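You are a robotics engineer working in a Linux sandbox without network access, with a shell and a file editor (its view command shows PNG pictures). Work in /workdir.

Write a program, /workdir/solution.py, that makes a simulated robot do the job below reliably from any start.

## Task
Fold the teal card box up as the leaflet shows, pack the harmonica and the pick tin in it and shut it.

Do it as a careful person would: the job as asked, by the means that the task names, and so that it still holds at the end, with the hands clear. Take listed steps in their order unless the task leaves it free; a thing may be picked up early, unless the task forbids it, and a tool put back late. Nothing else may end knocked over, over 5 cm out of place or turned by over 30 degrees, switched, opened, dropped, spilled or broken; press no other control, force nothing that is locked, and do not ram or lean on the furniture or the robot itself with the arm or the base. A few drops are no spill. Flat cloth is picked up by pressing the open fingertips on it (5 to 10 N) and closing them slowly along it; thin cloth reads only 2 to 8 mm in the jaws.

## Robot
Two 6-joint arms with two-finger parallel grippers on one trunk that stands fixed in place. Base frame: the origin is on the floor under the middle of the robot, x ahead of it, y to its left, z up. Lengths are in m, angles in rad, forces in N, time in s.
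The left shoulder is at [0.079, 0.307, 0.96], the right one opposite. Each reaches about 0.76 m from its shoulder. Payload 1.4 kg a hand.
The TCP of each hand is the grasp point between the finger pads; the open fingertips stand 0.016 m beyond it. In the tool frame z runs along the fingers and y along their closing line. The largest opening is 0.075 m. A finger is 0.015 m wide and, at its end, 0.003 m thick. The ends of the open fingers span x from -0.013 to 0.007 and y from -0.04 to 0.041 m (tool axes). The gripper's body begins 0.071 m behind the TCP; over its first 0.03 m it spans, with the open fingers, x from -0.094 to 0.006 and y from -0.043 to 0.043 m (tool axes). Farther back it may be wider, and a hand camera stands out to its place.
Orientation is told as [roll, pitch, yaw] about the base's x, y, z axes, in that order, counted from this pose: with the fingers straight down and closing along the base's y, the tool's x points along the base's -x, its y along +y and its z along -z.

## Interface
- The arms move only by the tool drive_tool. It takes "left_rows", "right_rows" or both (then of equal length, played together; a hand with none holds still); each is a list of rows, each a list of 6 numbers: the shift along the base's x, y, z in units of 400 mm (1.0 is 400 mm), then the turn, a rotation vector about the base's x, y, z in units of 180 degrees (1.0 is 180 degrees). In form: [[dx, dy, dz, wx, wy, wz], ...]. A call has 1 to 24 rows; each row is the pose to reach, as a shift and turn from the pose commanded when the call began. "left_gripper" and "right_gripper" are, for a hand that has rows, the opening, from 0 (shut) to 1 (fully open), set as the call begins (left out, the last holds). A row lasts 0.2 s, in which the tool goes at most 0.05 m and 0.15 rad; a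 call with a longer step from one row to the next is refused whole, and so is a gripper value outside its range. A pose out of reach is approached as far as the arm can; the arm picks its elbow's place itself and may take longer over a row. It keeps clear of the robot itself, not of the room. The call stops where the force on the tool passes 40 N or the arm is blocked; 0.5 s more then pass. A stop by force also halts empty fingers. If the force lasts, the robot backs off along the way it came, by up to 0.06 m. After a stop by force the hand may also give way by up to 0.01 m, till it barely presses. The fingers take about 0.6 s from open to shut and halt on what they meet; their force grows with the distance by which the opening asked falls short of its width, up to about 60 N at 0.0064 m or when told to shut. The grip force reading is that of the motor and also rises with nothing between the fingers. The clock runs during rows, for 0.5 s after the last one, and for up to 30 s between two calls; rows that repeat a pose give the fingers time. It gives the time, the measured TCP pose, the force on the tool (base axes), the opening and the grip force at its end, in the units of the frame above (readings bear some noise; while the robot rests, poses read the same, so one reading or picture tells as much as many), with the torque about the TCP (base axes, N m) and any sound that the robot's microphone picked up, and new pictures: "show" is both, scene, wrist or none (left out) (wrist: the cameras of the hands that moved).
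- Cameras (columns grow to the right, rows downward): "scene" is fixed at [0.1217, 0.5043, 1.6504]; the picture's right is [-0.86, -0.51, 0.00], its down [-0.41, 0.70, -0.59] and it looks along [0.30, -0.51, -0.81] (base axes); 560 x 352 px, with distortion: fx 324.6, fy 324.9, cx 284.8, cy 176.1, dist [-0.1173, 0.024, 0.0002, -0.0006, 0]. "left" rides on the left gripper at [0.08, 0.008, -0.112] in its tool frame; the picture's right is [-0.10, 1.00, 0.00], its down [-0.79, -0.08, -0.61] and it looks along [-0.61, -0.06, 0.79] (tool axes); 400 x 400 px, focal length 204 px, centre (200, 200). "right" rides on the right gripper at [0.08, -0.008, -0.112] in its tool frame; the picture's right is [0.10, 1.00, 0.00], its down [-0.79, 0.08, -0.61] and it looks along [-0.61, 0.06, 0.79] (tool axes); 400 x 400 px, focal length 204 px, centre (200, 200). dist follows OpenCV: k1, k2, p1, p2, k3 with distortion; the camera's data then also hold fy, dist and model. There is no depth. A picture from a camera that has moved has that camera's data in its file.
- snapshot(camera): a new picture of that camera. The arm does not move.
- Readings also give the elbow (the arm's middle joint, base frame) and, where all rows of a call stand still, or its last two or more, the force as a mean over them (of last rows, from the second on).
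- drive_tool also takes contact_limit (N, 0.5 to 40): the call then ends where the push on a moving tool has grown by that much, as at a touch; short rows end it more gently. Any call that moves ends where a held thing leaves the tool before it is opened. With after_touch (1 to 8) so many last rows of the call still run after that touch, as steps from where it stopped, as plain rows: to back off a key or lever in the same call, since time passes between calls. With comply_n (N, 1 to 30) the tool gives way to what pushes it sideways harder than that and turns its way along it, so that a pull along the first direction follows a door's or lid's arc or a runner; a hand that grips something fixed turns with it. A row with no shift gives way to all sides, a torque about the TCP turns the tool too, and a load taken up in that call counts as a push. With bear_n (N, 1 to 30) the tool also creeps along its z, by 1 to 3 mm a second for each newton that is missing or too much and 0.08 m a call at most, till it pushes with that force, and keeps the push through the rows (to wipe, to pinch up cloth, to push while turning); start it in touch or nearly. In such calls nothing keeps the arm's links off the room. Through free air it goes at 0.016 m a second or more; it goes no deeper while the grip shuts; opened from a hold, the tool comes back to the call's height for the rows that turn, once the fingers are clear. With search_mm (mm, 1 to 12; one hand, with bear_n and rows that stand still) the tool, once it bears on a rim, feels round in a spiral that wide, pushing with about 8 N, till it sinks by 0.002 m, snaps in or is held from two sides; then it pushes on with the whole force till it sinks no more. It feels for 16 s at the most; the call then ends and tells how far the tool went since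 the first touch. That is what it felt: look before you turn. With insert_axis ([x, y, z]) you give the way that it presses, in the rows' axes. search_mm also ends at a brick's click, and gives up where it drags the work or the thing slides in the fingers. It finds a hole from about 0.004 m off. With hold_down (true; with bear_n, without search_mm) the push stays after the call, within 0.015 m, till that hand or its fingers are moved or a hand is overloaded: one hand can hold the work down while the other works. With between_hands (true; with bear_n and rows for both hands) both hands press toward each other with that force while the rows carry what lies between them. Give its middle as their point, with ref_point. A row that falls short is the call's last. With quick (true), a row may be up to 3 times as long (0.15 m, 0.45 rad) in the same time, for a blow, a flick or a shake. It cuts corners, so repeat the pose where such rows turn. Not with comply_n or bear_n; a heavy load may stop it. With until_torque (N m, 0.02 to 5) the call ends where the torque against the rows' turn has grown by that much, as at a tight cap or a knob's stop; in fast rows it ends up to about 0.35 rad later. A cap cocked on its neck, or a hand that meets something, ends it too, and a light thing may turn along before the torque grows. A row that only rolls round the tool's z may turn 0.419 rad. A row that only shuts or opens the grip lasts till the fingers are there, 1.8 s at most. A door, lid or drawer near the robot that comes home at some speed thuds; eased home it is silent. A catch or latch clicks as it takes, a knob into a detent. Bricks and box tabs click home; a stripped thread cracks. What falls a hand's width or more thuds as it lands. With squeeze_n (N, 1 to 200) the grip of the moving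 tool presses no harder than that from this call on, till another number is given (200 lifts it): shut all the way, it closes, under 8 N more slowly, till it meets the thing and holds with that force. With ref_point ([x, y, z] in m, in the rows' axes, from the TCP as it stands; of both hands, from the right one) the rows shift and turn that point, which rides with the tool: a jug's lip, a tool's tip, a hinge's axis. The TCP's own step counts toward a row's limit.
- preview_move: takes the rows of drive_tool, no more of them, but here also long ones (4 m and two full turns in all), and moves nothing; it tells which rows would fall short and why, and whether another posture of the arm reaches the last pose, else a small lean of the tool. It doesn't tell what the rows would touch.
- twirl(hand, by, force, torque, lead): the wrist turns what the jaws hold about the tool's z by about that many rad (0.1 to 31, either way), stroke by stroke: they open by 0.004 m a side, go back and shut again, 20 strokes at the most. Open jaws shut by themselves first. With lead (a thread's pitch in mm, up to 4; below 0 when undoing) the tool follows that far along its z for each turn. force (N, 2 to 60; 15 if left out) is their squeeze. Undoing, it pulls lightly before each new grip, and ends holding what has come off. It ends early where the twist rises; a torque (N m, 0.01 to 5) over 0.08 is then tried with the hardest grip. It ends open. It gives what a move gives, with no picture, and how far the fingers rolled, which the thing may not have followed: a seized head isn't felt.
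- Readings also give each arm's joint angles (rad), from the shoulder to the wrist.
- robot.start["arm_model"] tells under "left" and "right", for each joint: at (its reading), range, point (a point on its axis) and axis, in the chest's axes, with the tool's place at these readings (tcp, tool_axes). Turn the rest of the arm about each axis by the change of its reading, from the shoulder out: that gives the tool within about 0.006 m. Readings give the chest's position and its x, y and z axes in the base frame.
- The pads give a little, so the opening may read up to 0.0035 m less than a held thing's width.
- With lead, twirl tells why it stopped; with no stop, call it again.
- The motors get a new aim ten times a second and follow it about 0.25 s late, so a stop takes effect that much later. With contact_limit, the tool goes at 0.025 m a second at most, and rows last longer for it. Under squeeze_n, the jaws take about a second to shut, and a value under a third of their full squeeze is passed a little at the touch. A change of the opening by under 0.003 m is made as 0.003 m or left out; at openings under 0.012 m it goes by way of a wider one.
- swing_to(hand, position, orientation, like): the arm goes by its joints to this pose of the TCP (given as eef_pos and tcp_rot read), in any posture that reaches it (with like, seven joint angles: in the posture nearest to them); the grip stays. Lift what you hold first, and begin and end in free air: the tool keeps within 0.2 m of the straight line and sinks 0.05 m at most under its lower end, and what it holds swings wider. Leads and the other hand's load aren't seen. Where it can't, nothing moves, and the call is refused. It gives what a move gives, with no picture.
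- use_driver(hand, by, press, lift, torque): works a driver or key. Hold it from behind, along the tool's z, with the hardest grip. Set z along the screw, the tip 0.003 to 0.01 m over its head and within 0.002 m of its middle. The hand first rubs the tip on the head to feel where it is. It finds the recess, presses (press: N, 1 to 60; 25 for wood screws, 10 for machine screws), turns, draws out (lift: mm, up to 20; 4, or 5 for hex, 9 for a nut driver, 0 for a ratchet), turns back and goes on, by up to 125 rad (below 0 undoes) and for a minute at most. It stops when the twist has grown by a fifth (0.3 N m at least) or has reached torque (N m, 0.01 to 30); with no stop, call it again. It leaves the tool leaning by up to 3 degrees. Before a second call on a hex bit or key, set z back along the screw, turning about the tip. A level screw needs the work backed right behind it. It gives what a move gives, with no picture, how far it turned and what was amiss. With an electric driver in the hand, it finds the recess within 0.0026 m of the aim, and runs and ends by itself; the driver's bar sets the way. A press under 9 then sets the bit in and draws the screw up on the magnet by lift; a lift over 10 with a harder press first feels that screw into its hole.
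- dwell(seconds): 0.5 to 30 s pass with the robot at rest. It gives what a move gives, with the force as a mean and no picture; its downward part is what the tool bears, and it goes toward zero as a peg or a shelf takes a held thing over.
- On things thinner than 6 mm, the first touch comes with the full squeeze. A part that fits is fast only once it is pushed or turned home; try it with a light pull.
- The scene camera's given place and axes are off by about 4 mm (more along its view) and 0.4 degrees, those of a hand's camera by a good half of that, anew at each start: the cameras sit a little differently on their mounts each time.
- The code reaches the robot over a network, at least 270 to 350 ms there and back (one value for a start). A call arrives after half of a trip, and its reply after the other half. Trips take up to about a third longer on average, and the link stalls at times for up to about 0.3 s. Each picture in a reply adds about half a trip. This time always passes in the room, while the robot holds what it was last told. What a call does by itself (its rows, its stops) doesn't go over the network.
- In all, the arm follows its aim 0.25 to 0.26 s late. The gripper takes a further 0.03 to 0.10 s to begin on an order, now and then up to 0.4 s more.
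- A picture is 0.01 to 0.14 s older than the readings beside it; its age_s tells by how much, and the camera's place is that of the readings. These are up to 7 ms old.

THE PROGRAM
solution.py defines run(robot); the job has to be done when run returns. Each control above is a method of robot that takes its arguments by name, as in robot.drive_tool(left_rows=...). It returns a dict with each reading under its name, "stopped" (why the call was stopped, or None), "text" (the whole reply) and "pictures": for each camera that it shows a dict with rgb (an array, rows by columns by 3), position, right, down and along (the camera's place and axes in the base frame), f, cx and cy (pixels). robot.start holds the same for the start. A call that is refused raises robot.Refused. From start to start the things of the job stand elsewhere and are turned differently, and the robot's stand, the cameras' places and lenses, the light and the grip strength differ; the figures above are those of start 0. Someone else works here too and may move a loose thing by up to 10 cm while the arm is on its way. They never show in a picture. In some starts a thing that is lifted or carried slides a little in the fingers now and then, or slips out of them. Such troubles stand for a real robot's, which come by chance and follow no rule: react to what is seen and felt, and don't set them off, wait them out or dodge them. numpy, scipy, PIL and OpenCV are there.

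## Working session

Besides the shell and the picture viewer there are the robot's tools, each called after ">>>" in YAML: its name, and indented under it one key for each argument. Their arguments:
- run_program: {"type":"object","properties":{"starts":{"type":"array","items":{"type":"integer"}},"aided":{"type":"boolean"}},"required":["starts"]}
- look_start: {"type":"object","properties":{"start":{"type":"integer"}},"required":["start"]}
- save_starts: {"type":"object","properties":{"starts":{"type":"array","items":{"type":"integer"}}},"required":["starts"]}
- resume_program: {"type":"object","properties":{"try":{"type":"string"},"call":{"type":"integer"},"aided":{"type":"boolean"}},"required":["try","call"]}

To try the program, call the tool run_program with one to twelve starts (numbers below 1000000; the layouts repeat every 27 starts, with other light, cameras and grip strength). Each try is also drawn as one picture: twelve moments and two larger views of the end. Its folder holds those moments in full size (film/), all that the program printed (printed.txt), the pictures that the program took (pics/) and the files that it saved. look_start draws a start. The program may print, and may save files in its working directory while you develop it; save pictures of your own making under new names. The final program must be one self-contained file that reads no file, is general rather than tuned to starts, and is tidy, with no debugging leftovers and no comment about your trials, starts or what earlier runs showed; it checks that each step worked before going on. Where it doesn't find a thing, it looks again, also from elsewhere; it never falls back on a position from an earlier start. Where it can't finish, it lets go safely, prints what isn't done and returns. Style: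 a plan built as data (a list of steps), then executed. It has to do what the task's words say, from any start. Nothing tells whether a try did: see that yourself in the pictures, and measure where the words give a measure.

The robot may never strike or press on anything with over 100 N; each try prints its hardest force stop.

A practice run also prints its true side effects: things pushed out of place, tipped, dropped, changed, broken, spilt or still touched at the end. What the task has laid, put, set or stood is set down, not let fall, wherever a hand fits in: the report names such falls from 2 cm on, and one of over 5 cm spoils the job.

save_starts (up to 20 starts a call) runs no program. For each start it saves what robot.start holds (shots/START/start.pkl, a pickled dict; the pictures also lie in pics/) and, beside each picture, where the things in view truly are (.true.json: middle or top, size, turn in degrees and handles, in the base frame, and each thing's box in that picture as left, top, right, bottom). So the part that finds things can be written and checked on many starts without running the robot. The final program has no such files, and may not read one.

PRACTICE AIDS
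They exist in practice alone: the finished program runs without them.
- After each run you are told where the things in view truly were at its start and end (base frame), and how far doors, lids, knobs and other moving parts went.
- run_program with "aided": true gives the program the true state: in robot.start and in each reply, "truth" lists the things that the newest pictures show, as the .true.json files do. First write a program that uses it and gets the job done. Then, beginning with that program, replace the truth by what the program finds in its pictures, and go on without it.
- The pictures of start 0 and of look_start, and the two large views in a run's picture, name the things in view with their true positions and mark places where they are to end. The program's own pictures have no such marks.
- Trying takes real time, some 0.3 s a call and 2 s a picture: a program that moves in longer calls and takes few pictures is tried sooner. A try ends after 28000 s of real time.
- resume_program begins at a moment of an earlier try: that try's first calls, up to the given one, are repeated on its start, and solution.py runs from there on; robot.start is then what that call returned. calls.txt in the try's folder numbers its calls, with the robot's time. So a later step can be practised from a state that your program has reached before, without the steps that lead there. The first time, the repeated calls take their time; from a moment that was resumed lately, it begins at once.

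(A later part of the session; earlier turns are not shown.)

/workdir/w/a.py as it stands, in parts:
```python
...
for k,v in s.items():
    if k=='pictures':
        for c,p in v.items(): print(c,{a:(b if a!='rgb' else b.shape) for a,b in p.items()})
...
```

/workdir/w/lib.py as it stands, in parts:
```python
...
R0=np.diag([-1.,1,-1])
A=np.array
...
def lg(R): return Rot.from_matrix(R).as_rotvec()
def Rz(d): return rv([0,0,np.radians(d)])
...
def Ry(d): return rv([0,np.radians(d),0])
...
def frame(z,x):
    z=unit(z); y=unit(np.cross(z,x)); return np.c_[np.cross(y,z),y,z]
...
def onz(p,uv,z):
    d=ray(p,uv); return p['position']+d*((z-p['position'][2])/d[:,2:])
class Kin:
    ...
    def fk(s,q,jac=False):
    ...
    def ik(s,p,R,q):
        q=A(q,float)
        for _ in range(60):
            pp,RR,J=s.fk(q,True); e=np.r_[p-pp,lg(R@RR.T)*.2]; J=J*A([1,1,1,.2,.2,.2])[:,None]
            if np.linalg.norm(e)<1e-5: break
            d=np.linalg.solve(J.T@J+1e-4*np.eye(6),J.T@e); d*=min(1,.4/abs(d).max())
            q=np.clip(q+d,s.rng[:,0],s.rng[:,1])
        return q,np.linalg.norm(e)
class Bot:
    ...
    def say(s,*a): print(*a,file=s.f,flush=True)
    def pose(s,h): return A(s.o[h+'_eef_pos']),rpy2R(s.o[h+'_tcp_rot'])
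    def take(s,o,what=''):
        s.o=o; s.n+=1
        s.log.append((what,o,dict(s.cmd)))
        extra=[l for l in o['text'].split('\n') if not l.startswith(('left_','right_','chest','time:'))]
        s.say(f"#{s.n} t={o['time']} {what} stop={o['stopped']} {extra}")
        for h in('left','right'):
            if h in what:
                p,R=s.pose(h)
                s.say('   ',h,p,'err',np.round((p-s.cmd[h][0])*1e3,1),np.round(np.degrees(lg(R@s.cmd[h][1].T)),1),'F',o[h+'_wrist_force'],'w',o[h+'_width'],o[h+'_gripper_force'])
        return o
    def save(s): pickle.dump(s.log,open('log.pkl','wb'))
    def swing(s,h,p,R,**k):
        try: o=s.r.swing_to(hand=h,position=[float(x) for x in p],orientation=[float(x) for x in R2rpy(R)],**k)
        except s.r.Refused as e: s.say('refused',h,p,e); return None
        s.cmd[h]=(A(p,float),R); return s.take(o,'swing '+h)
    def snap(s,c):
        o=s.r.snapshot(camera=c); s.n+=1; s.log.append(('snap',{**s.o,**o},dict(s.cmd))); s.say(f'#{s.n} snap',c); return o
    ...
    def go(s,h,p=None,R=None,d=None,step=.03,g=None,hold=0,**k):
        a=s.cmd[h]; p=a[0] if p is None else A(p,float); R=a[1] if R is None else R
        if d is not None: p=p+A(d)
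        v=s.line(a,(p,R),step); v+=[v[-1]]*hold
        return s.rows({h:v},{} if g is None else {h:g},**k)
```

```bash
cd /workdir; cat runs/005_start17/log.txt | paste -sd' ' | sed 's/ #/\n#/g; s/stop=None \[\]//g; s/  */ /g'; cat > w/mont.py <<'E'
import cv2,glob,sys,numpy as np,os
# mont.py run cols scale pattern...
run=glob.glob(f'/workdir/runs/{int(sys.argv[1]):03d}_*')[0]; cols=int(sys.argv[2]); sc=float(sys.argv[3])
fs=[f for p in sys.argv[4:] for f in sorted(glob.glob(f'{run}/pics/{p}.png'))]
ims=[]
for f in fs:
    im=cv2.imread(f)
    if 'scene' not in f: im=im[::-1,::-1]
    im=cv2.resize(im,None,fx=sc,fy=sc,interpolation=cv2.INTER_CUBIC if sc>1 else cv2.INTER_AREA)
    cv2.putText(im,os.path.basename(f)[:-4],(3,14),0,.5,(0,255,255),1); ims.append(im)
H=max(i.shape[0] for i in ims); W=max(i.shape[1] for i in ims)
ims=[cv2.copyMakeBorder(i,0,H-i.shape[0],0,W-i.shape[1],0) for i in ims]
while len(ims)%cols: ims.append(ims[0]*0)
cv2.imwrite('/workdir/w/m.png',np.vstack([np.hstack(ims[i:i+cols]) for i in range(0,len(ims),cols)]))
E
python3 w/mont.py 5 4 1 '0*[1-9]_right' '0[0-9][1-9]_left' '010_right'
```

```text
refused left [0.4, 0.06, 0.97] it found no way there; nothing moved
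#1 t=2.0 swing right right [ 0.3519 -0.0411 0.999 ] err [ 1.9 -1.1 -1. ] [-0.4 -0.1 -0.4] F [1.4, 1.2, 1.1] w 0.075 0.0
#2 snap right
#3 t=4.8 drive left stop=None ["left joints allow a turn about the tool's z of: [2.618, -1.571]"] left [0.2848 0.1753 1.0215] err [ 0. 0. -0.1] [ 0. -0. 0.1] F [-0.1, 0.6, 0.1] w 0.0 34.2
#4 snap right
#5 t=7.3 drive left stop=None ['left hand out of reach, approached as far as the arm can: row 6 (row 6: joint 4 at its end (1 is at the shoulder); short by 0.027 m and 0.07 rad)', "left joints allow a turn about the tool's z of: [2.269, -1.92]"] left [0.3814 0.0923 0.9851] err [-38.6 32.3 15.1] [-0.5 -0.5 9. ] F [-2.1, 2.1, -1.1] w 0.0 34.7
#6 snap right
#7 t=11.6 drive left stop=None ["left joints allow a turn about the tool's z of: [0.698, -3.491]"] left [0.3819 0.0939 0.9808] err [-38.1 33.9 10.8] [-0. 0.5 9.2] F [2.4, -2.7, 1.2] w 0.0 34.7
#8 snap right
#9 t=14.3 drive left stop=None ["left joints allow a turn about the tool's z of: [0.698, -3.491]"] left [0.3816 0.0941 0.9807] err [-38.4 34.1 10.7] [0. 0.6 9. ] F [0.8, -0.5, -0.3] w 0.075 0.0
#10 snap right
#11 t=16.4 swing right right [ 0.2992 -0.2994 0.9599] err [-0.8 0.6 -0.1] [ 0.1 -0.2 0.4] F [4.7, 0.0, 1.1] w 0.075 0.0
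#12 t=21.1 drive left stop=None ["left joints allow a turn about the tool's z of: [2.793, -1.396]"] left [0.3787 0.0925 0.8793] err [-41.3 32.5 9.3] [0.1 0.1 8. ] F [-0.1, 0.3, -0.5] w 0.0 34.0
#13 t=22.4 drive left stop=None ["left joints allow a turn about the tool's z of: [2.793, -1.396]"] left [0.3809 0.0921 0.8813] err [-41.1 32.1 11.3] [-0.1 -0.2 8.3] F [-1.4, -0.7, -0.6] w 0.0 34.2
#14 t=23.5 drive left stop=None ["left joints allow a turn about the tool's z of: [2.793, -1.396]"] left [0.3846 0.0912 0.8841] err [-39.4 31.2 14.1] [-0.5 -0.8 8.4] F [-1.5, -0.1, -1.2] w 0.0 34.2
#15 t=24.5 drive left stop=None ["left joints allow a turn about the tool's z of: [2.793, -1.396]"] left [0.3865 0.0921 0.8841] err [-39.5 32.1 14.1] [-0.5 -0.8 8.6] F [-1.8, 0.8, 0.7] w 0.0 34.1
#16 t=25.5 drive left stop=None ["left joints allow a turn about the tool's z of: [2.793, -1.396]"] left [0.3888 0.092 0.8845] err [-39.2 32. 14.5] [-0.5 -0.8 8.7] F [-2.6, 0.8, 0.5] w 0.0 34.5
#17 t=26.6 drive left stop=None ["left joints allow a turn about the tool's z of: [2.793, -1.396]"] left [0.3906 0.092 0.8846] err [-39.4 32. 14.6] [-0.3 -0.7 8.7] F [-4.5, 1.3, -1.4] w 0.0 34.2
#18 t=27.6 drive left stop=None ["left joints allow a turn about the tool's z of: [2.793, -1.396]"] left [0.3888 0.0925 0.8831] err [-39.2 32.5 13.1] [-0.2 -0.5 8.6] F [1.1, 0.0, 0.3] w 0.0 34.8
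#19 t=28.6 drive left stop=None ["left joints allow a turn about the tool's z of: [2.793, -1.396]"] left [0.3852 0.0925 0.8813] err [-40.8 32.5 11.3] [ 0. -0.1 8.4] F [7.8, -4.3, 0.5] w 0.0 35.0
#20 t=29.6 drive left stop=None ["left joints allow a turn about the tool's z of: [2.793, -1.396]"] left [0.3835 0.0939 0.8821] err [-40.5 33.9 12.1] [0.1 0. 8.5] F [2.6, -1.5, 0.2] w 0.0 34.5
#21 t=30.7 drive left stop=None ["left joints allow a turn about the tool's z of: [2.793, -1.396]"] left [0.3826 0.0944 0.8811] err [-39.4 34.4 11.1] [0.1 0. 8.5] F [6.7, -3.7, 0.6] w 0.0 34.2
#22 t=31.8 drive left stop=None ["left joints allow a turn about the tool's z of: [2.793, -1.396]"] left [0.3808 0.0942 0.8815] err [-39.2 34.2 11.5] [0.1 0. 8.5] F [2.1, -1.5, 0.3] w 0.0 34.6
#23 t=32.9 drive left stop=None ["left joints allow a turn about the tool's z of: [2.793, -1.396]"] left [0.3804 0.096 0.8811] err [-39.6 34. 11.1] [0.1 0. 8.6] F [3.0, -1.7, -0.5] w 0.0 34.0
#24 t=33.9 drive left stop=None ["left joints allow a turn about the tool's z of: [2.793, -1.396]"] left [0.3799 0.0974 0.8817] err [-40.1 33.4 11.7] [0.1 0. 8.7] F [6.4, -4.5, -0.5] w 0.0 35.0
#25 t=35.0 drive left stop=None ["left joints allow a turn about the tool's z of: [2.793, -1.396]"] left [0.3792 0.098 0.8813] err [-40.8 32. 11.3] [0.1 0. 8.6] F [1.4, -1.5, 0.1] w 0.0 34.2
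#26 t=36.0 drive left stop=None ["left joints allow a turn about the tool's z of: [2.793, -1.396]"] left [0.3791 0.101 0.881 ] err [-40.9 33. 11. ] [0.1 0. 8.7] F [2.0, -1.5, -0.5] w 0.0 34.4
#27 t=37.0 drive left stop=None ["left joints allow a turn about the tool's z of: [2.793, -1.396]"] left [0.3797 0.1025 0.8816] err [-40.3 32.5 11.6] [0.1 0. 8.7] F [2.1, -1.4, -0.4] w 0.0 34.5
#28 t=38.1 drive left stop=None ["left joints allow a turn about the tool's z of: [2.793, -1.396]"] left [0.3794 0.1032 0.8792] err [-40.6 33.2 11.2] [ 0.1 -0.1 8.7] F [-0.7, -0.9, 0.4] w 0.0 34.0
#29 t=39.1 drive left stop=None ["left joints allow a turn about the tool's z of: [2.793, -1.396]"] left [0.38 0.1026 0.8788] err [-40. 32.6 12.8] [ 0. -0.2 8.7] F [0.8, -0.4, 0.7] w 0.0 34.1
#30 t=40.1 drive left stop=None ["left joints allow a turn about the tool's z of: [2.793, -1.396]"] left [0.3798 0.1028 0.8768] err [-40.2 32.8 12.8] [ 0. -0.2 8.7] F [0.7, -0.5, 1.0] w 0.0 34.8
#31 t=41.2 drive left stop=None ["left joints allow a turn about the tool's z of: [2.793, -1.396]"] left [0.3805 0.1024 0.8761] err [-39.5 32.4 14.1] [-0.1 -0.4 8.7] F [6.3, -3.3, 1.4] w 0.0 34.1
#32 t=42.2 drive left stop=None ["left joints allow a turn about the tool's z of: [2.793, -1.396]"] left [0.3801 0.1023 0.8743] err [-39.9 32.3 14.3] [-0.1 -0.5 8.7] F [0.2, -0.1, 0.2] w 0.0 34.2
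#33 t=43.2 drive left stop=None ["left joints allow a turn about the tool's z of: [2.793, -1.396]"] left [0.38 0.103 0.8744] err [-40. 33. 12.4] [-0.1 -0.4 8.7] F [-0.3, -0.1, -1.0] w 0.0 34.5
#34 t=44.3 drive left stop=None ["left joints allow a turn about the tool's z of: [2.793, -1.396]"] left [0.38 0.1028 0.8753] err [-40. 32.8 11.3] [-0.1 -0.4 8.7] F [-2.1, 0.5, -0.5] w 0.0 34.2
#35 t=45.3 drive left stop=None ["left joints allow a turn about the tool's z of: [2.793, -1.396]"] left [0.3802 0.1029 0.8761] err [-39.8 32.9 10.1] [-0.1 -0.4 8.7] F [-1.7, 0.8, -1.5] w 0.0 34.1
#36 t=46.3 drive left stop=None ["left joints allow a turn about the tool's z of: [2.793, -1.396]"] left [0.3799 0.1027 0.8776] err [-40.1 32.7 9.6] [-0.1 -0.4 8.7] F [0.2, -0.9, -0.9] w 0.0 34.5
#37 t=47.5 drive left stop=None ["left joints allow a turn about the tool's z of: [2.793, -1.396]"] left [0.3795 0.1028 0.8797] err [-40.5 32.8 9.7] [ 0.1 -0.1 8.7] F [0.3, 0.0, -1.0] w 0.0 34.5
#38 t=48.9 drive left stop=None ["left joints allow a turn about the tool's z of: [2.793, -1.396]"] left [0.3824 0.0951 0.8072] err [-37.6 35.1 17.2] [-0.3 -0.7 8.6] F [0.8, -1.1, 2.5] w 0.0 34.6
#39 t=50.4 drive left stop=stopped in row 3 (left hand): the force on the tool changed by as much as was asked; the commanded pose now lies on the row's line, as far along as the tool got ["left joints allow a turn about the tool's z of: [2.793, -1.396]", "stopped in row 3 (left hand): the force on the tool changed by as much as was asked; the commanded pose now lies on the row's line, as far along as the tool got"] left [0.3809 0.0942 0.8034] err [-39.1 34.2 63.4] [-0.1 -0.4 8.4] F [-5.5, 2.7, -0.3] w 0.0 34.3
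#40 t=51.8 drive left stop=None ["left joints allow a turn about the tool's z of: [2.793, -1.396]"] left [0.3814 0.0939 0.8036] err [ 0.5 -0.3 0.2] [-0.2 -0.1 -0. ] F [0.4, 1.0, -0.5] w 0.0 34.4
#41 t=52.9 drive left stop=None ["left joints allow a turn about the tool's z of: [2.793, -1.396]"] left [0.3817 0.0937 0.8029] err [ 0.8 -0.5 2.5] [-0.1 -0.3 -0. ] F [0.8, -0.3, -0.1] w 0.0 34.4
#42 t=54.0 drive left stop=None ["left joints allow a turn about the tool's z of: [2.793, -1.396]"] left [0.381 0.0941 0.8002] err [ 0.1 -0.1 2.8] [ 0. -0.1 -0.1] F [-6.6, 4.8, 1.7] w 0.0 34.8
#43 t=55.1 drive left stop=None ["left joints allow a turn about the tool's z of: [2.793, -1.396]"] left [0.3816 0.0937 0.7974] err [ 0.7 -0.5 3. ] [-0. -0.1 -0.1] F [-1.2, 1.0, 0.3] w 0.0 34.8
#44 t=56.1 drive left stop=None ["left joints allow a turn about the tool's z of: [2.793, -1.396]"] left [0.3824 0.0932 0.7953] err [ 1.5 -1. 3.9] [-0.1 -0.2 -0. ] F [0.3, -0.5, 0.4] w 0.0 34.7
#45 t=57.2 drive left stop=None ["left joints allow a turn about the tool's z of: [2.793, -1.396]"] left [0.3812 0.0933 0.7907] err [ 0.3 -0.9 2.3] [-0.1 -0. -0. ] F [-4.3, 2.4, 0.7] w 0.0 34.2
#46 t=58.3 drive left stop=None ["left joints allow a turn about the tool's z of: [2.793, -1.396]"] left [0.3815 0.0934 0.7877] err [ 0.6 -0.8 2.3] [-0.2 -0.2 -0.1] F [-0.8, 0.7, 0.3] w 0.0 34.3
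#47 snap left
#48 t=60.4 drive left stop=None ["left joints allow a turn about the tool's z of: [2.793, -1.396]"] left [0.38 0.0962 0.8816] err [-0.9 2. -3.8] [0.3 0.4 0. ] F [-0.8, -0.1, -3.4] w 0.0 34.7
```

View /workdir/w/m.png

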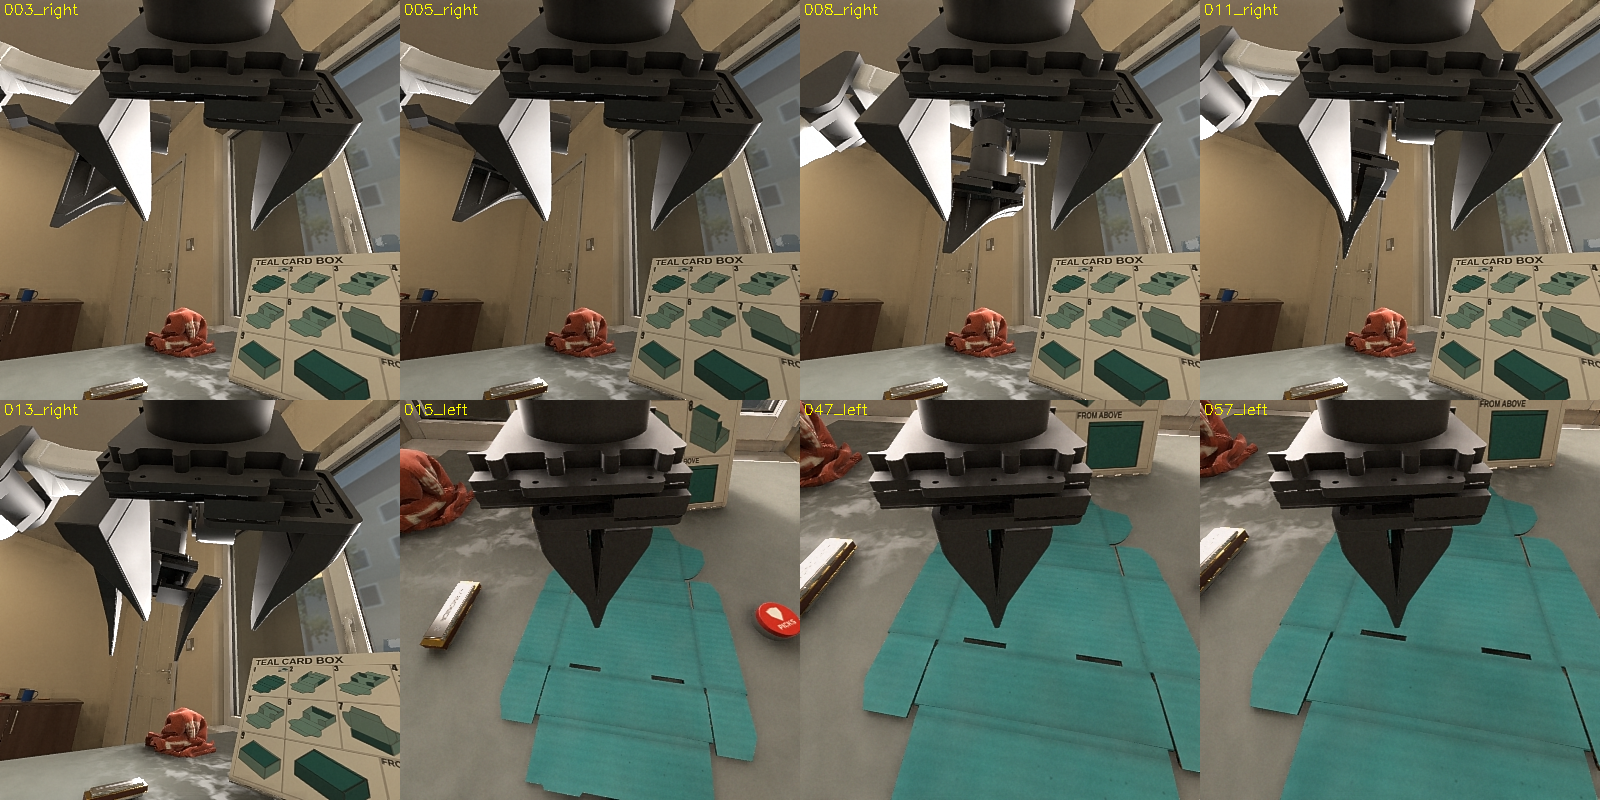

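```bash
cd /workdir; cat > w/c.py <<'E'
exec(open('w/lib.py').read())
s=pickle.load(open('shots/17/start.pkl','rb'))
K=Kin(s['arm_model']['left'],A(s['chest position']))
print(K.rng)
q0=A([0,.3,1.6,1.2,1.57,0])
p,R=K.fk(A([0,0,np.pi/2,np.pi/2,np.pi/2,0])); print(p,R)
# radial reach for outward tilt, roll 0 / 180 / 90
for roll in (0,90,-90):
  print('roll',roll)
  for tilt in (-30,-15,0,15,30,45,60,75):
    o=f'tilt {tilt:3d}: '
    for z in (.765,.81,.86,.91,.96):
        ok=[r for r in np.arange(.1,.8,.02) if K.ik(A([.06+r,.3,z]),Ry(-tilt)@Rz(roll)@R0,q0)[1]<1e-3]
        o+=f'z{z}: {min(ok):.2f}-{max(ok):.2f}  ' if ok else f'z{z}: none       '
    print(o)
# top views
tiles=[]
for i in range(27):
    p=pickle.load(open(f'shots/{i}/start.pkl','rb'))['pictures']['scene']
    X,Y=np.meshgrid(np.arange(.85,.15,-.003),np.arange(.5,-.5,-.003),indexing='ij')
    P=np.stack([X,Y,X*0+.75],-1).reshape(-1,3)-p['position']
    c=np.c_[P@p['right'],P@p['down'],P@p['along']]
    uv=cv2.projectPoints(c,np.zeros(3),np.zeros(3),A([[p['f'],0,p['cx']],[0,p.get('fy',p['f']),p['cy']],[0,0,1.]]),A(p.get('dist',np.zeros(5))))[0].reshape(*X.shape,2).astype('f4')
    im=cv2.remap(p['rgb'][...,::-1].copy(),uv[...,0],uv[...,1],cv2.INTER_LINEAR)
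    for x in (.2,.3,.7,.8): im[int(round((.85-x)/.003)),::4]=(0,255,255)
    cv2.putText(im,str(i),(3,14),0,.5,(0,255,255),1)
    tiles.append(im)
tiles+=[im*0]*3
cv2.imwrite('w/m.png',np.vstack([np.hstack(tiles[i:i+5]) for i in range(0,30,5)]))
E
time python3 w/c.py
```

```text
[[-2.5831  3.0194]
 [-1.5359  2.0595]
 [ 0.0349  3.0543]
 [-1.5359  1.5359]
 [ 0.0349  3.1067]
 [-2.0595  2.0595]]
[0.281  0.3001 1.0435] [[-1.      0.0001 -0.    ]
 [ 0.0001  1.      0.0001]
 [ 0.      0.0001 -1.    ]]
roll 0
tilt -30: z0.765: 0.10-0.34  z0.81: 0.10-0.32  z0.86: 0.10-0.30  z0.91: 0.10-0.24  z0.96: none       
tilt -15: z0.765: 0.10-0.42  z0.81: 0.10-0.40  z0.86: 0.10-0.38  z0.91: 0.10-0.34  z0.96: 0.10-0.28  
tilt   0: z0.765: 0.10-0.48  z0.81: 0.10-0.48  z0.86: 0.10-0.46  z0.91: 0.10-0.44  z0.96: 0.10-0.40  
tilt  15: z0.765: 0.12-0.54  z0.81: 0.10-0.54  z0.86: 0.10-0.52  z0.91: 0.10-0.50  z0.96: 0.10-0.48  
tilt  30: z0.765: 0.18-0.60  z0.81: 0.14-0.60  z0.86: 0.10-0.60  z0.91: 0.10-0.58  z0.96: 0.10-0.56  
tilt  45: z0.765: 0.26-0.66  z0.81: 0.24-0.66  z0.86: 0.14-0.66  z0.91: 0.12-0.64  z0.96: 0.10-0.62  
tilt  60: z0.765: 0.32-0.72  z0.81: 0.30-0.72  z0.86: 0.28-0.72  z0.91: 0.18-0.70  z0.96: 0.16-0.68  
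tilt  75: z0.765: 0.46-0.74  z0.81: 0.42-0.74  z0.86: 0.34-0.74  z0.91: 0.32-0.74  z0.96: 0.22-0.74  
roll 90
tilt -30: z0.765: 0.10-0.38  z0.81: 0.10-0.36  z0.86: 0.10-0.32  z0.91: 0.10-0.24  z0.96: none       
tilt -15: z0.765: 0.10-0.46  z0.81: 0.10-0.44  z0.86: 0.10-0.42  z0.91: 0.10-0.38  z0.96: 0.12-0.30  
tilt   0: z0.765: 0.10-0.52  z0.81: 0.10-0.52  z0.86: 0.10-0.50  z0.91: 0.10-0.48  z0.96: 0.10-0.44  
tilt  15: z0.765: 0.16-0.58  z0.81: 0.10-0.58  z0.86: 0.10-0.58  z0.91: 0.10-0.56  z0.96: 0.10-0.54  
tilt  30: z0.765: 0.22-0.64  z0.81: 0.20-0.64  z0.86: 0.10-0.64  z0.91: 0.10-0.62  z0.96: 0.10-0.60  
tilt  45: z0.765: 0.28-0.70  z0.81: 0.28-0.70  z0.86: 0.10-0.70  z0.91: 0.10-0.68  z0.96: 0.12-0.66  
tilt  60: z0.765: 0.10-0.72  z0.81: 0.10-0.74  z0.86: 0.10-0.74  z0.91: 0.10-0.72  z0.96: 0.14-0.72  
tilt  75: z0.765: 0.10-0.74  z0.81: 0.10-0.76  z0.86: 0.10-0.76  z0.91: 0.10-0.76  z0.96: 0.16-0.76  
roll -90
tilt -30: z0.765: 0.10-0.38  z0.81: 0.10-0.36  z0.86: 0.10-0.32  z0.91: 0.10-0.24  z0.96: none       
tilt -15: z0.765: 0.10-0.46  z0.81: 0.10-0.44  z0.86: 0.10-0.42  z0.91: 0.10-0.38  z0.96: 0.12-0.30  
tilt   0: z0.765: 0.10-0.52  z0.81: 0.10-0.52  z0.86: 0.10-0.50  z0.91: 0.10-0.48  z0.96: 0.10-0.44  
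tilt  15: z0.765: 0.16-0.58  z0.81: 0.10-0.58  z0.86: 0.10-0.58  z0.91: 0.10-0.56  z0.96: 0.10-0.54  
tilt  30: z0.765: 0.22-0.64  z0.81: 0.20-0.64  z0.86: 0.10-0.64  z0.91: 0.10-0.62  z0.96: 0.10-0.60  
tilt  45: z0.765: 0.28-0.70  z0.81: 0.28-0.70  z0.86: 0.10-0.70  z0.91: 0.10-0.68  z0.96: 0.12-0.66  
tilt  60: z0.765: 0.10-0.72  z0.81: 0.10-0.74  z0.86: 0.10-0.74  z0.91: 0.10-0.72  z0.96: 0.14-0.72  
tilt  75: z0.765: 0.10-0.74  z0.81: 0.10-0.76  z0.86: 0.10-0.76  z0.91: 0.10-0.76  z0.96: 0.16-0.76  
real	0m35.657s
user	0m34.866s
sys	0m0.592s
```

View /workdir/w/m.png

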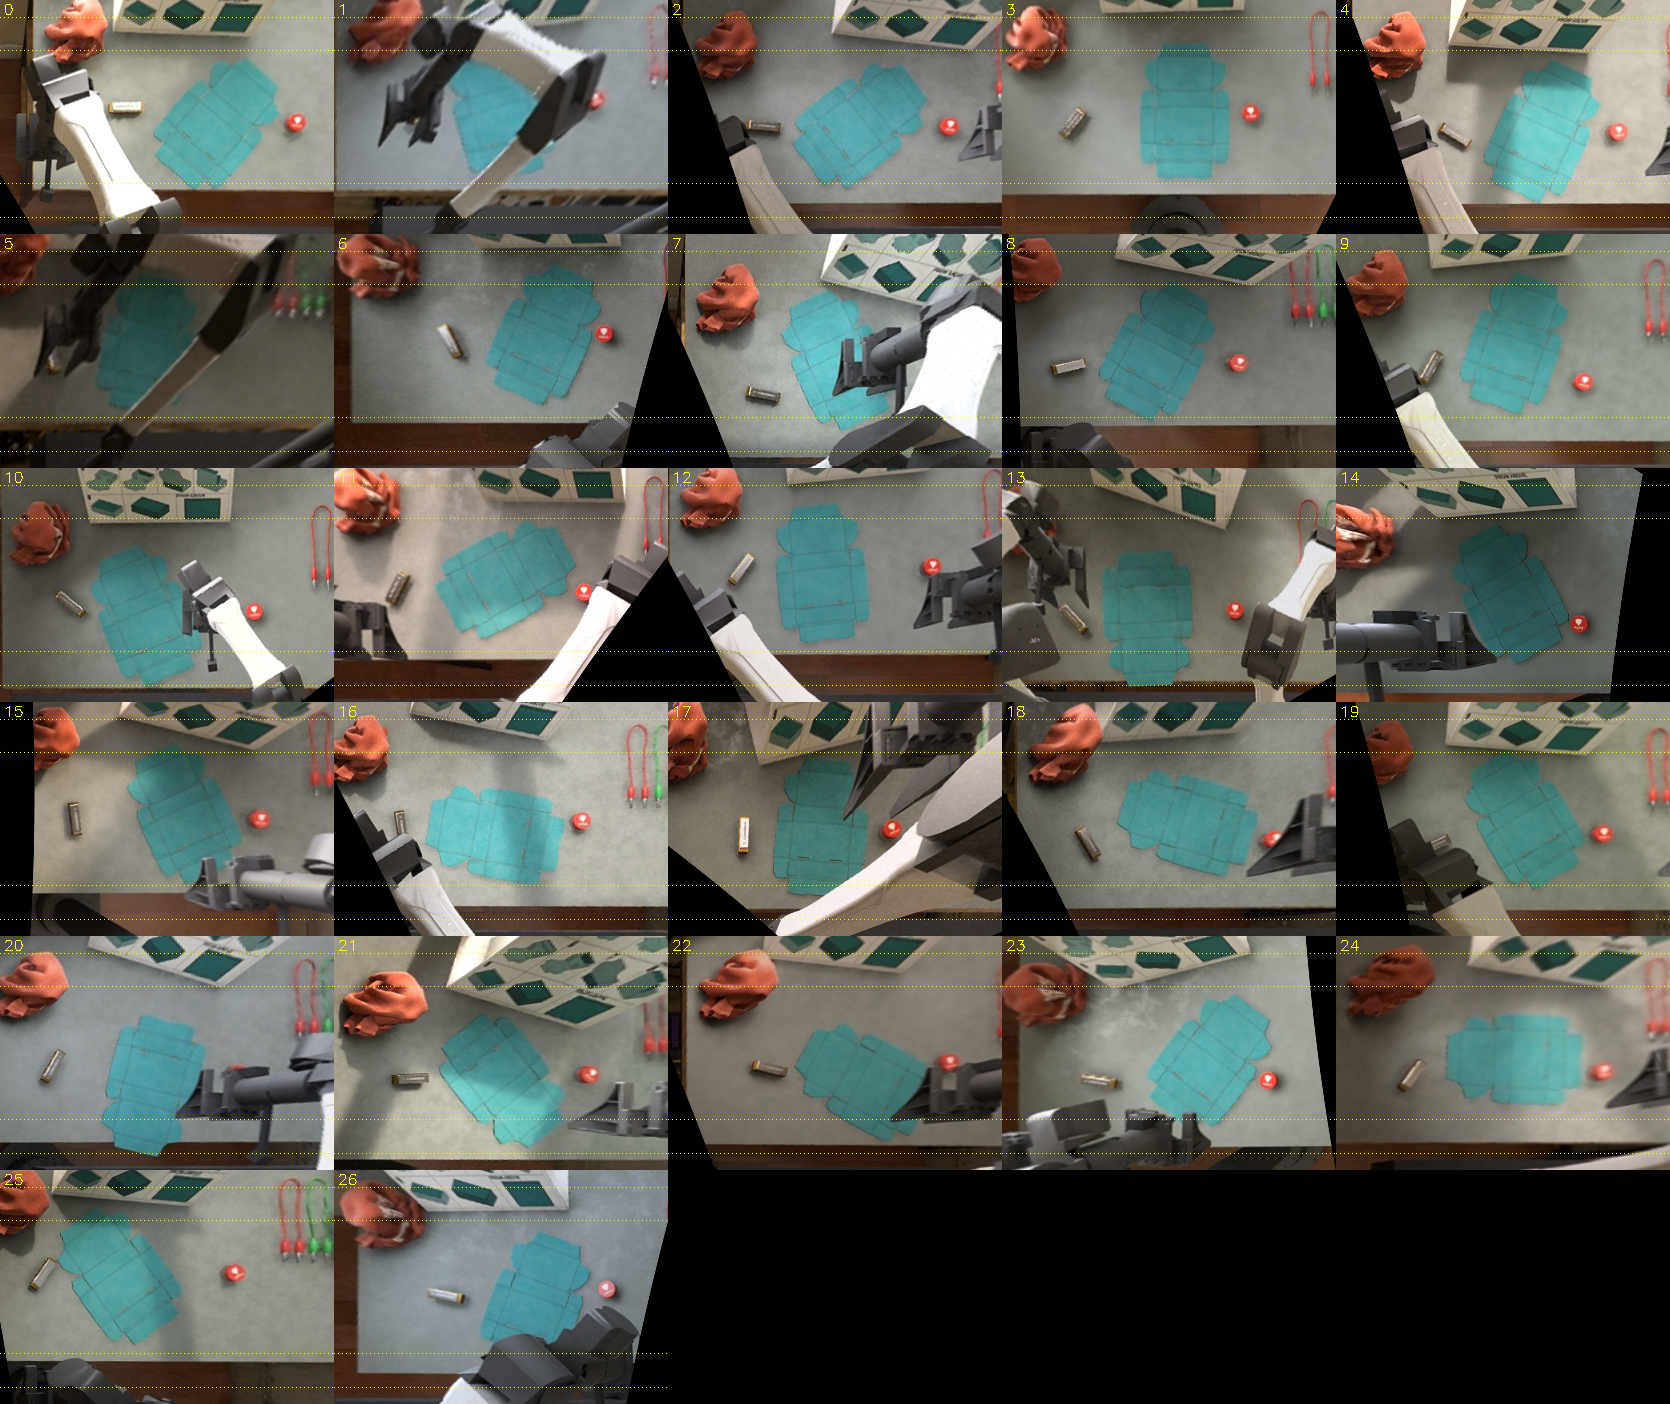

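```bash
cd /workdir; python3 - <<'E'
s=open('w/lib.py').read()
s=s.replace("""extra=[l for l in o['text'].split('\\n') if not l.startswith(('left_','right_','chest','time:'))]
        s.say(f"#{s.n} t={o['time']} {what} stop={o['stopped']} {extra}")
        for h in('left','right'):
            if h in what:
                p,R=s.pose(h)
                s.say('   ',h,p,'err',np.round((p-s.cmd[h][0])*1e3,1),np.round(np.degrees(lg(R@s.cmd[h][1].T)),1),'F',o[h+'_wrist_force'],'w',o[h+'_width'],o[h+'_gripper_force'])
""","""extra=[l for l in o['text'].split('\\n') if not l.startswith(('left_','right_','chest','time:')) and 'joints allow' not in l]
        m=f"#{s.n} t={o['time']} "
        for h in('left','right'):
            if h in what:
                p,R=s.pose(h)
                m+=f"{h[0]} {np.round(p*1e3,1).tolist()} e{np.round((p-s.cmd[h][0])*1e3,1).tolist()} {np.degrees(np.linalg.norm(lg(R@s.cmd[h][1].T))):.1f}d F{o[h+'_wrist_force']} w{o[h+'_width']*1e3:.1f} "
        s.say(m.replace(', ',','),*extra)
""")
open('w/lib.py','w').write(s)
E
cat w/lib.py > solution.py; cat >> solution.py <<'E'
def run(robot):
    b=Bot(robot)
    b.go('left',g=0); b.go('right',g=0)
    for p,R in [((.42,.10,.92),Ry(-5)@R0),((.55,.06,.90),Ry(-25)@R0),((.62,.04,.88),Ry(-35)@R0),((.45,.10,.82),Rz(-90)@R0),((.55,.12,.84),Rz(-90)@Ry(-20)@R0),((.34,.12,.82),Rz(-90)@R0),((.34,.06,.82),R0)]:
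        if b.swing('left',p,R): b.snap('left')
    b.swing('left',[.38,.12,.86],R0)
    b.swing('right',[.36,-.02,1.0],frame([.3,.95,-.1],[0,0,-1]))
    for a in (0,-45,-100,-140):
        b.go('left',R=Rz(a)@R0,g=0); b.snap('right')
    b.go('left',R=Rz(-100)@R0,g=1,hold=3); b.snap('right')
    b.swing('left',[.3,.35,.95],R0)
    for p,R in [((.40,-.03,.82),Rz(90)@R0),((.52,.0,.84),Rz(90)@Ry(-20)@R0),((.33,-.03,.82),Rz(90)@R0),((.40,0,.92),Ry(-8)@R0)]:
        if b.swing('right',p,R): b.snap('right')
    b.save()
E
```

```text
(no output)
```

>>> run_program:
  starts: [17]
  aided: true

```text
start 17: the program ran to its end; ended at 40 s after 35 calls; force stops 0; side effects: none; picture: runs/006_start17/film.png
truly, at the start (base frame, m): teal card box middle [0.425, 0.057, 0.751], turned -95.0 degrees; harmonica middle [0.44, 0.288, 0.76], turned 178.0 degrees; teal card box inside top [0.427, 0.056, 0.753], turned -95.0 degrees; pick tin middle [0.453, -0.138, 0.759], turned -65.0 degrees; teal card box left front ear middle [0.353, 0.173, 0.751], turned to -0.0 degrees (shut 90.0, open 0.0); teal card box inner wall middle [0.292, 0.068, 0.751], turned to -0.0 degrees (shut 90.0, open 0.0); teal card box wall top middle [0.318, 0.066, 0.751], turned to -0.0 degrees (shut 90.0, open 0.0); teal card box front wall middle [0.345, 0.064, 0.751], turned to -0.0 degrees (shut 90.0, open 0.0); teal card box left side middle [0.435, 0.166, 0.751], turned to -0.0 degrees (shut 90.0, open 0.0); green plug middle [0.562, -0.424, 0.757], turned 90.0 degrees; teal card box right front ear middle [0.334, -0.046, 0.751], turned to -0.0 degrees (shut 90.0, open 0.0); green plug middle [0.562, -0.466, 0.757], turned 90.0 degrees; red plug middle [0.562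, -0.383, 0.757], turned 90.0 degrees; teal card box left back ear middle [0.514, 0.159, 0.751], turned to 0.0 degrees (shut 90.0, open 0.0); red plug middle [0.562, -0.341, 0.757], turned 90.0 degrees; teal card box back wall middle [0.505, 0.05, 0.751], turned to -0.0 degrees (shut 90.0, open 0.0)
truly, at the end (base frame, m): teal card box middle [0.425, 0.057, 0.751], turned -95.0 degrees; harmonica middle [0.44, 0.288, 0.76], turned 178.0 degrees; teal card box inside top [0.427, 0.056, 0.753], turned -95.0 degrees; pick tin middle [0.453, -0.138, 0.759], turned -65.0 degrees; teal card box right side middle [0.416, -0.053, 0.751], turned to -0.0 degrees (shut 90.0, open 0.0); teal card box right front ear middle [0.334, -0.046, 0.751], turned to -0.0 degrees (shut 90.0, open 0.0); teal card box front wall middle [0.345, 0.064, 0.751], turned to -0.0 degrees (shut 90.0, open 0.0); teal card box right back ear middle [0.495, -0.06, 0.751], turned to 0.0 degrees (shut 90.0, open 0.0); teal card box wall top middle [0.318, 0.066, 0.751], turned to -0.0 degrees (shut 90.0, open 0.0); teal card box back wall middle [0.505, 0.05, 0.751], turned to -0.0 degrees (shut 90.0, open 0.0); teal card box inner wall middle [0.292, 0.068, 0.751], turned to -0.0 degrees (shut 90.0, open 0.0); teal card box left side middle [0.435, 0.166, 0.751], turned to -0.0 degrees (shut 90.0, open 0.0); teal card box right lid wing middle [0.574, -0.056, 0.751], turned to 0.0 degrees (shut 90.0, open 0.0); teal card box lid middle [0.58, 0.043, 0.751], turned to -0.0 degrees (shut 90.0, open 0.0); teal card box left front ear middle [0.353, 0.173, 0.751], turned to -0.0 degrees (shut 90.0, open 0.0); teal card box left back ear middle [0.514, 0.159, 0.751], turned to 0.0 degrees (shut 90.0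, open 0.0)
truly, parts that move: teal card box left front ear turns from 90 (shut) to 0 (open) degrees: -0 at the start, -0 to -0 on the way, -0 at the end; teal card box inner wall turns from 90 (shut) to 0 (open) degrees: -0 at the start, -0 to -0 on the way, -0 at the end; teal card box wall top turns from 90 (shut) to 0 (open) degrees: -0 at the start, -0 to -0 on the way, -0 at the end; teal card box front wall turns from 90 (shut) to 0 (open) degrees: -0 at the start, -0 to -0 on the way, -0 at the end; teal card box left side turns from 90 (shut) to 0 (open) degrees: -0 at the start, -0 to -0 on the way, -0 at the end; teal card box right front ear turns from 90 (shut) to 0 (open) degrees: -0 at the start, -0 to -0 on the way, -0 at the end; teal card box left back ear turns from 90 (shut) to 0 (open) degrees: 0 at the start, 0 to 0 on the way, 0 at the end; teal card box back wall turns from 90 (shut) to 0 (open) degrees: -0 at the start, -0 to -0 on the way, -0 at the end
```

```bash
cd /workdir; cat runs/006_start17/log.txt | grep -v snap; python3 w/mont.py 6 4 1 '0[0-9][1-9]_left' '0[1-9]0_left' '0[1-9][0-9]_right'
```

```text
#1 t=1.3 l [284.9,175.2,1021.6] e[0.1,-0.1,0.0] 0.1d F[0.8,0.0,0.6] w0.0 
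#2 t=2.8 r [280.5,-431.0,962.0] e[0.0,0.0,0.0] 0.1d F[0.6,0.0,-0.6] w0.0 
#3 t=4.2 l [419.9,100.6,919.1] e[-0.1,0.6,-0.9] 0.3d F[-4.7,3.4,-1.9] w0.0 
#5 t=6.1 l [549.7,61.2,902.5] e[-0.3,1.2,2.5] 0.5d F[-9.9,5.1,-1.8] w0.0 
refused left (0.62, 0.04, 0.88) it found no way there; nothing moved
#7 t=8.7 l [451.5,101.6,818.8] e[1.5,1.6,-1.2] 0.6d F[6.7,-3.7,-0.9] w0.0 
#9 t=10.6 l [552.5,120.3,842.9] e[2.5,0.3,2.9] 0.9d F[4.2,-1.3,0.0] w0.0 
#11 t=12.9 l [339.4,119.9,818.8] e[-0.6,-0.1,-1.2] 0.6d F[5.4,-2.8,-1.9] w0.0 
#13 t=15.0 l [338.8,59.2,821.3] e[-1.2,-0.8,1.3] 0.6d F[-2.8,1.5,0.5] w0.0 
#15 t=16.6 l [379.6,120.6,856.7] e[-0.4,0.6,-3.3] 0.2d F[-0.2,-0.7,-1.3] w0.0 
#16 t=18.4 r [362.6,-20.1,999.4] e[2.6,-0.1,-0.6] 0.6d F[1.2,1.5,2.2] w0.0 
#17 t=19.4 l [379.9,120.5,856.5] e[-0.1,0.5,-3.5] 0.2d F[-0.2,-0.1,0.0] w0.0 
#19 t=22.1 l [381.2,120.6,861.0] e[1.2,0.6,1.0] 0.5d F[2.3,-1.8,0.1] w0.0 
#21 t=25.1 l [380.3,120.7,858.6] e[0.3,0.7,-1.4] 0.6d F[4.7,-2.2,-1.1] w0.0 
#23 t=27.6 l [379.8,120.6,857.8] e[-0.2,0.6,-2.2] 0.5d F[2.0,-1.1,0.3] w0.0 
#25 t=30.7 l [379.7,118.4,860.1] e[-0.3,-1.6,0.1] 0.3d F[-2.0,1.0,0.7] w74.2 
#27 t=32.8 l [302.1,352.6,948.9] e[2.1,2.6,-1.1] 0.8d F[4.9,1.0,0.8] w74.2 
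#28 t=34.7 r [399.8,-30.2,822.5] e[-0.2,-0.2,2.5] 0.6d F[-3.0,-3.3,0.2] w0.0 
refused right (0.52, 0.0, 0.84) it found no way there; nothing moved
#30 t=36.9 r [329.1,-28.9,818.2] e[-0.9,1.1,-1.8] 0.4d F[2.5,4.4,-0.6] w0.0 
#32 t=38.9 r [400.0,0.6,920.5] e[0.0,0.6,0.5] 0.2d F[-8.1,-6.7,-3.4] w0.0 
```

View /workdir/w/m.png

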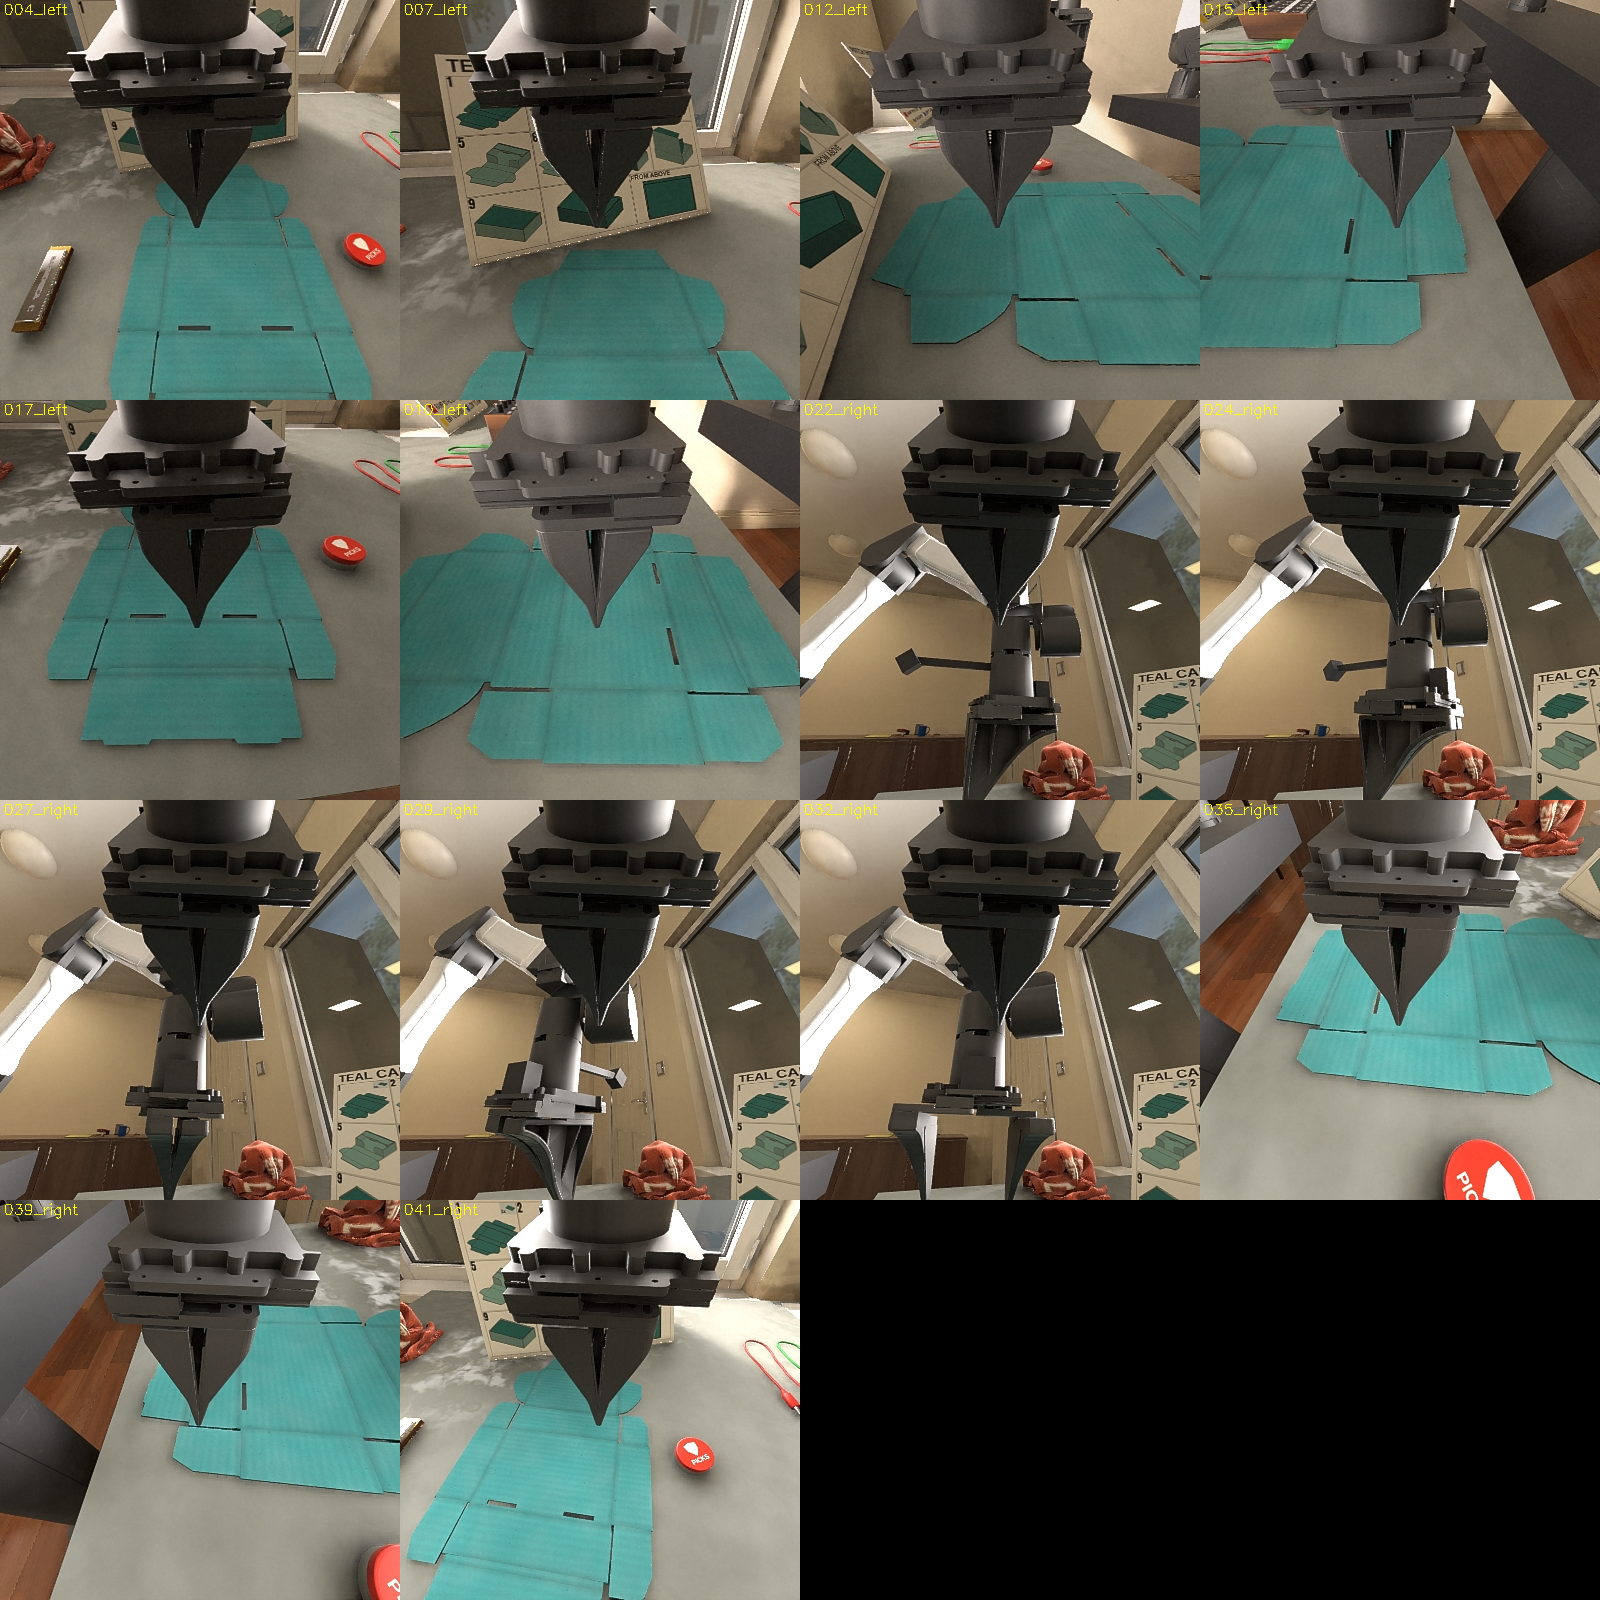

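```bash
cd /workdir; cat >> w/lib.py <<'E'
def camR(p): return Rot.from_matrix(np.c_[p['right'],p['down'],p['along']]).as_matrix()
def project(p,P,pos=None,R=None):
    c=(A(P)-(p['position'] if pos is None else pos))@(camR(p) if R is None else R)
    n=c[...,:2]/np.maximum(c[...,2:],1e-3)
    if 'dist' in p:
        k1,k2,p1,p2,k3=p['dist']; x,y=n[...,0],n[...,1]; r=x*x+y*y; rc=np.minimum(r,2); g=1+k1*rc+k2*rc*rc+k3*rc**3
        n=np.stack([x*g+2*p1*x*y+p2*(r+2*x*x),y*g+p1*(r+2*y*y)+2*p2*x*y],-1)
    return n*A([p['f'],p.get('fy',p['f'])])+A([p['cx'],p['cy']])
E
cat > w/c.py <<'E'
exec(open('w/lib.py').read())
L=pickle.load(open('runs/006_start17/log.pkl','rb'))
P=[(c,p) for w,o,_ in L if w=='snap' for c,p in o['pictures'].items()]
Rb=Rz(-95); cb=A([.425,.057,.75])
X,Y=np.meshgrid(np.arange(-150,150,.5),np.arange(260,-175,-.5))
W=np.stack([X,Y,X*0+2],-1)*1e-3@Rb.T+cb
T=[]
for i in (0,1,2,3,5,14):
    c,p=P[i]; uv=project(p,W).astype('f4')
    im=cv2.remap(p['rgb'][...,::-1].copy(),uv[...,0],uv[...,1],cv2.INTER_CUBIC)
    for x in (-134,-86.5,86.5,134): im[::6,int((x+150)*2)]=(0,255,255)
    for y in (-156.5,-110.5,-103.8,-56.5,56.5,103.6,206.8,245): im[int((260-y)*2),::6]=(0,255,255)
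    T.append(im)
cv2.imwrite('w/m.png',np.vstack([np.hstack(T[:3]),np.hstack(T[3:])]))
E
python3 w/c.py
```

```text
Traceback (most recent call last):
  File "/workdir/w/c.py", line 9, in <module>
    c,p=P[i]; uv=project(p,W).astype('f4')
        ~^^^
IndexError: list index out of range
```

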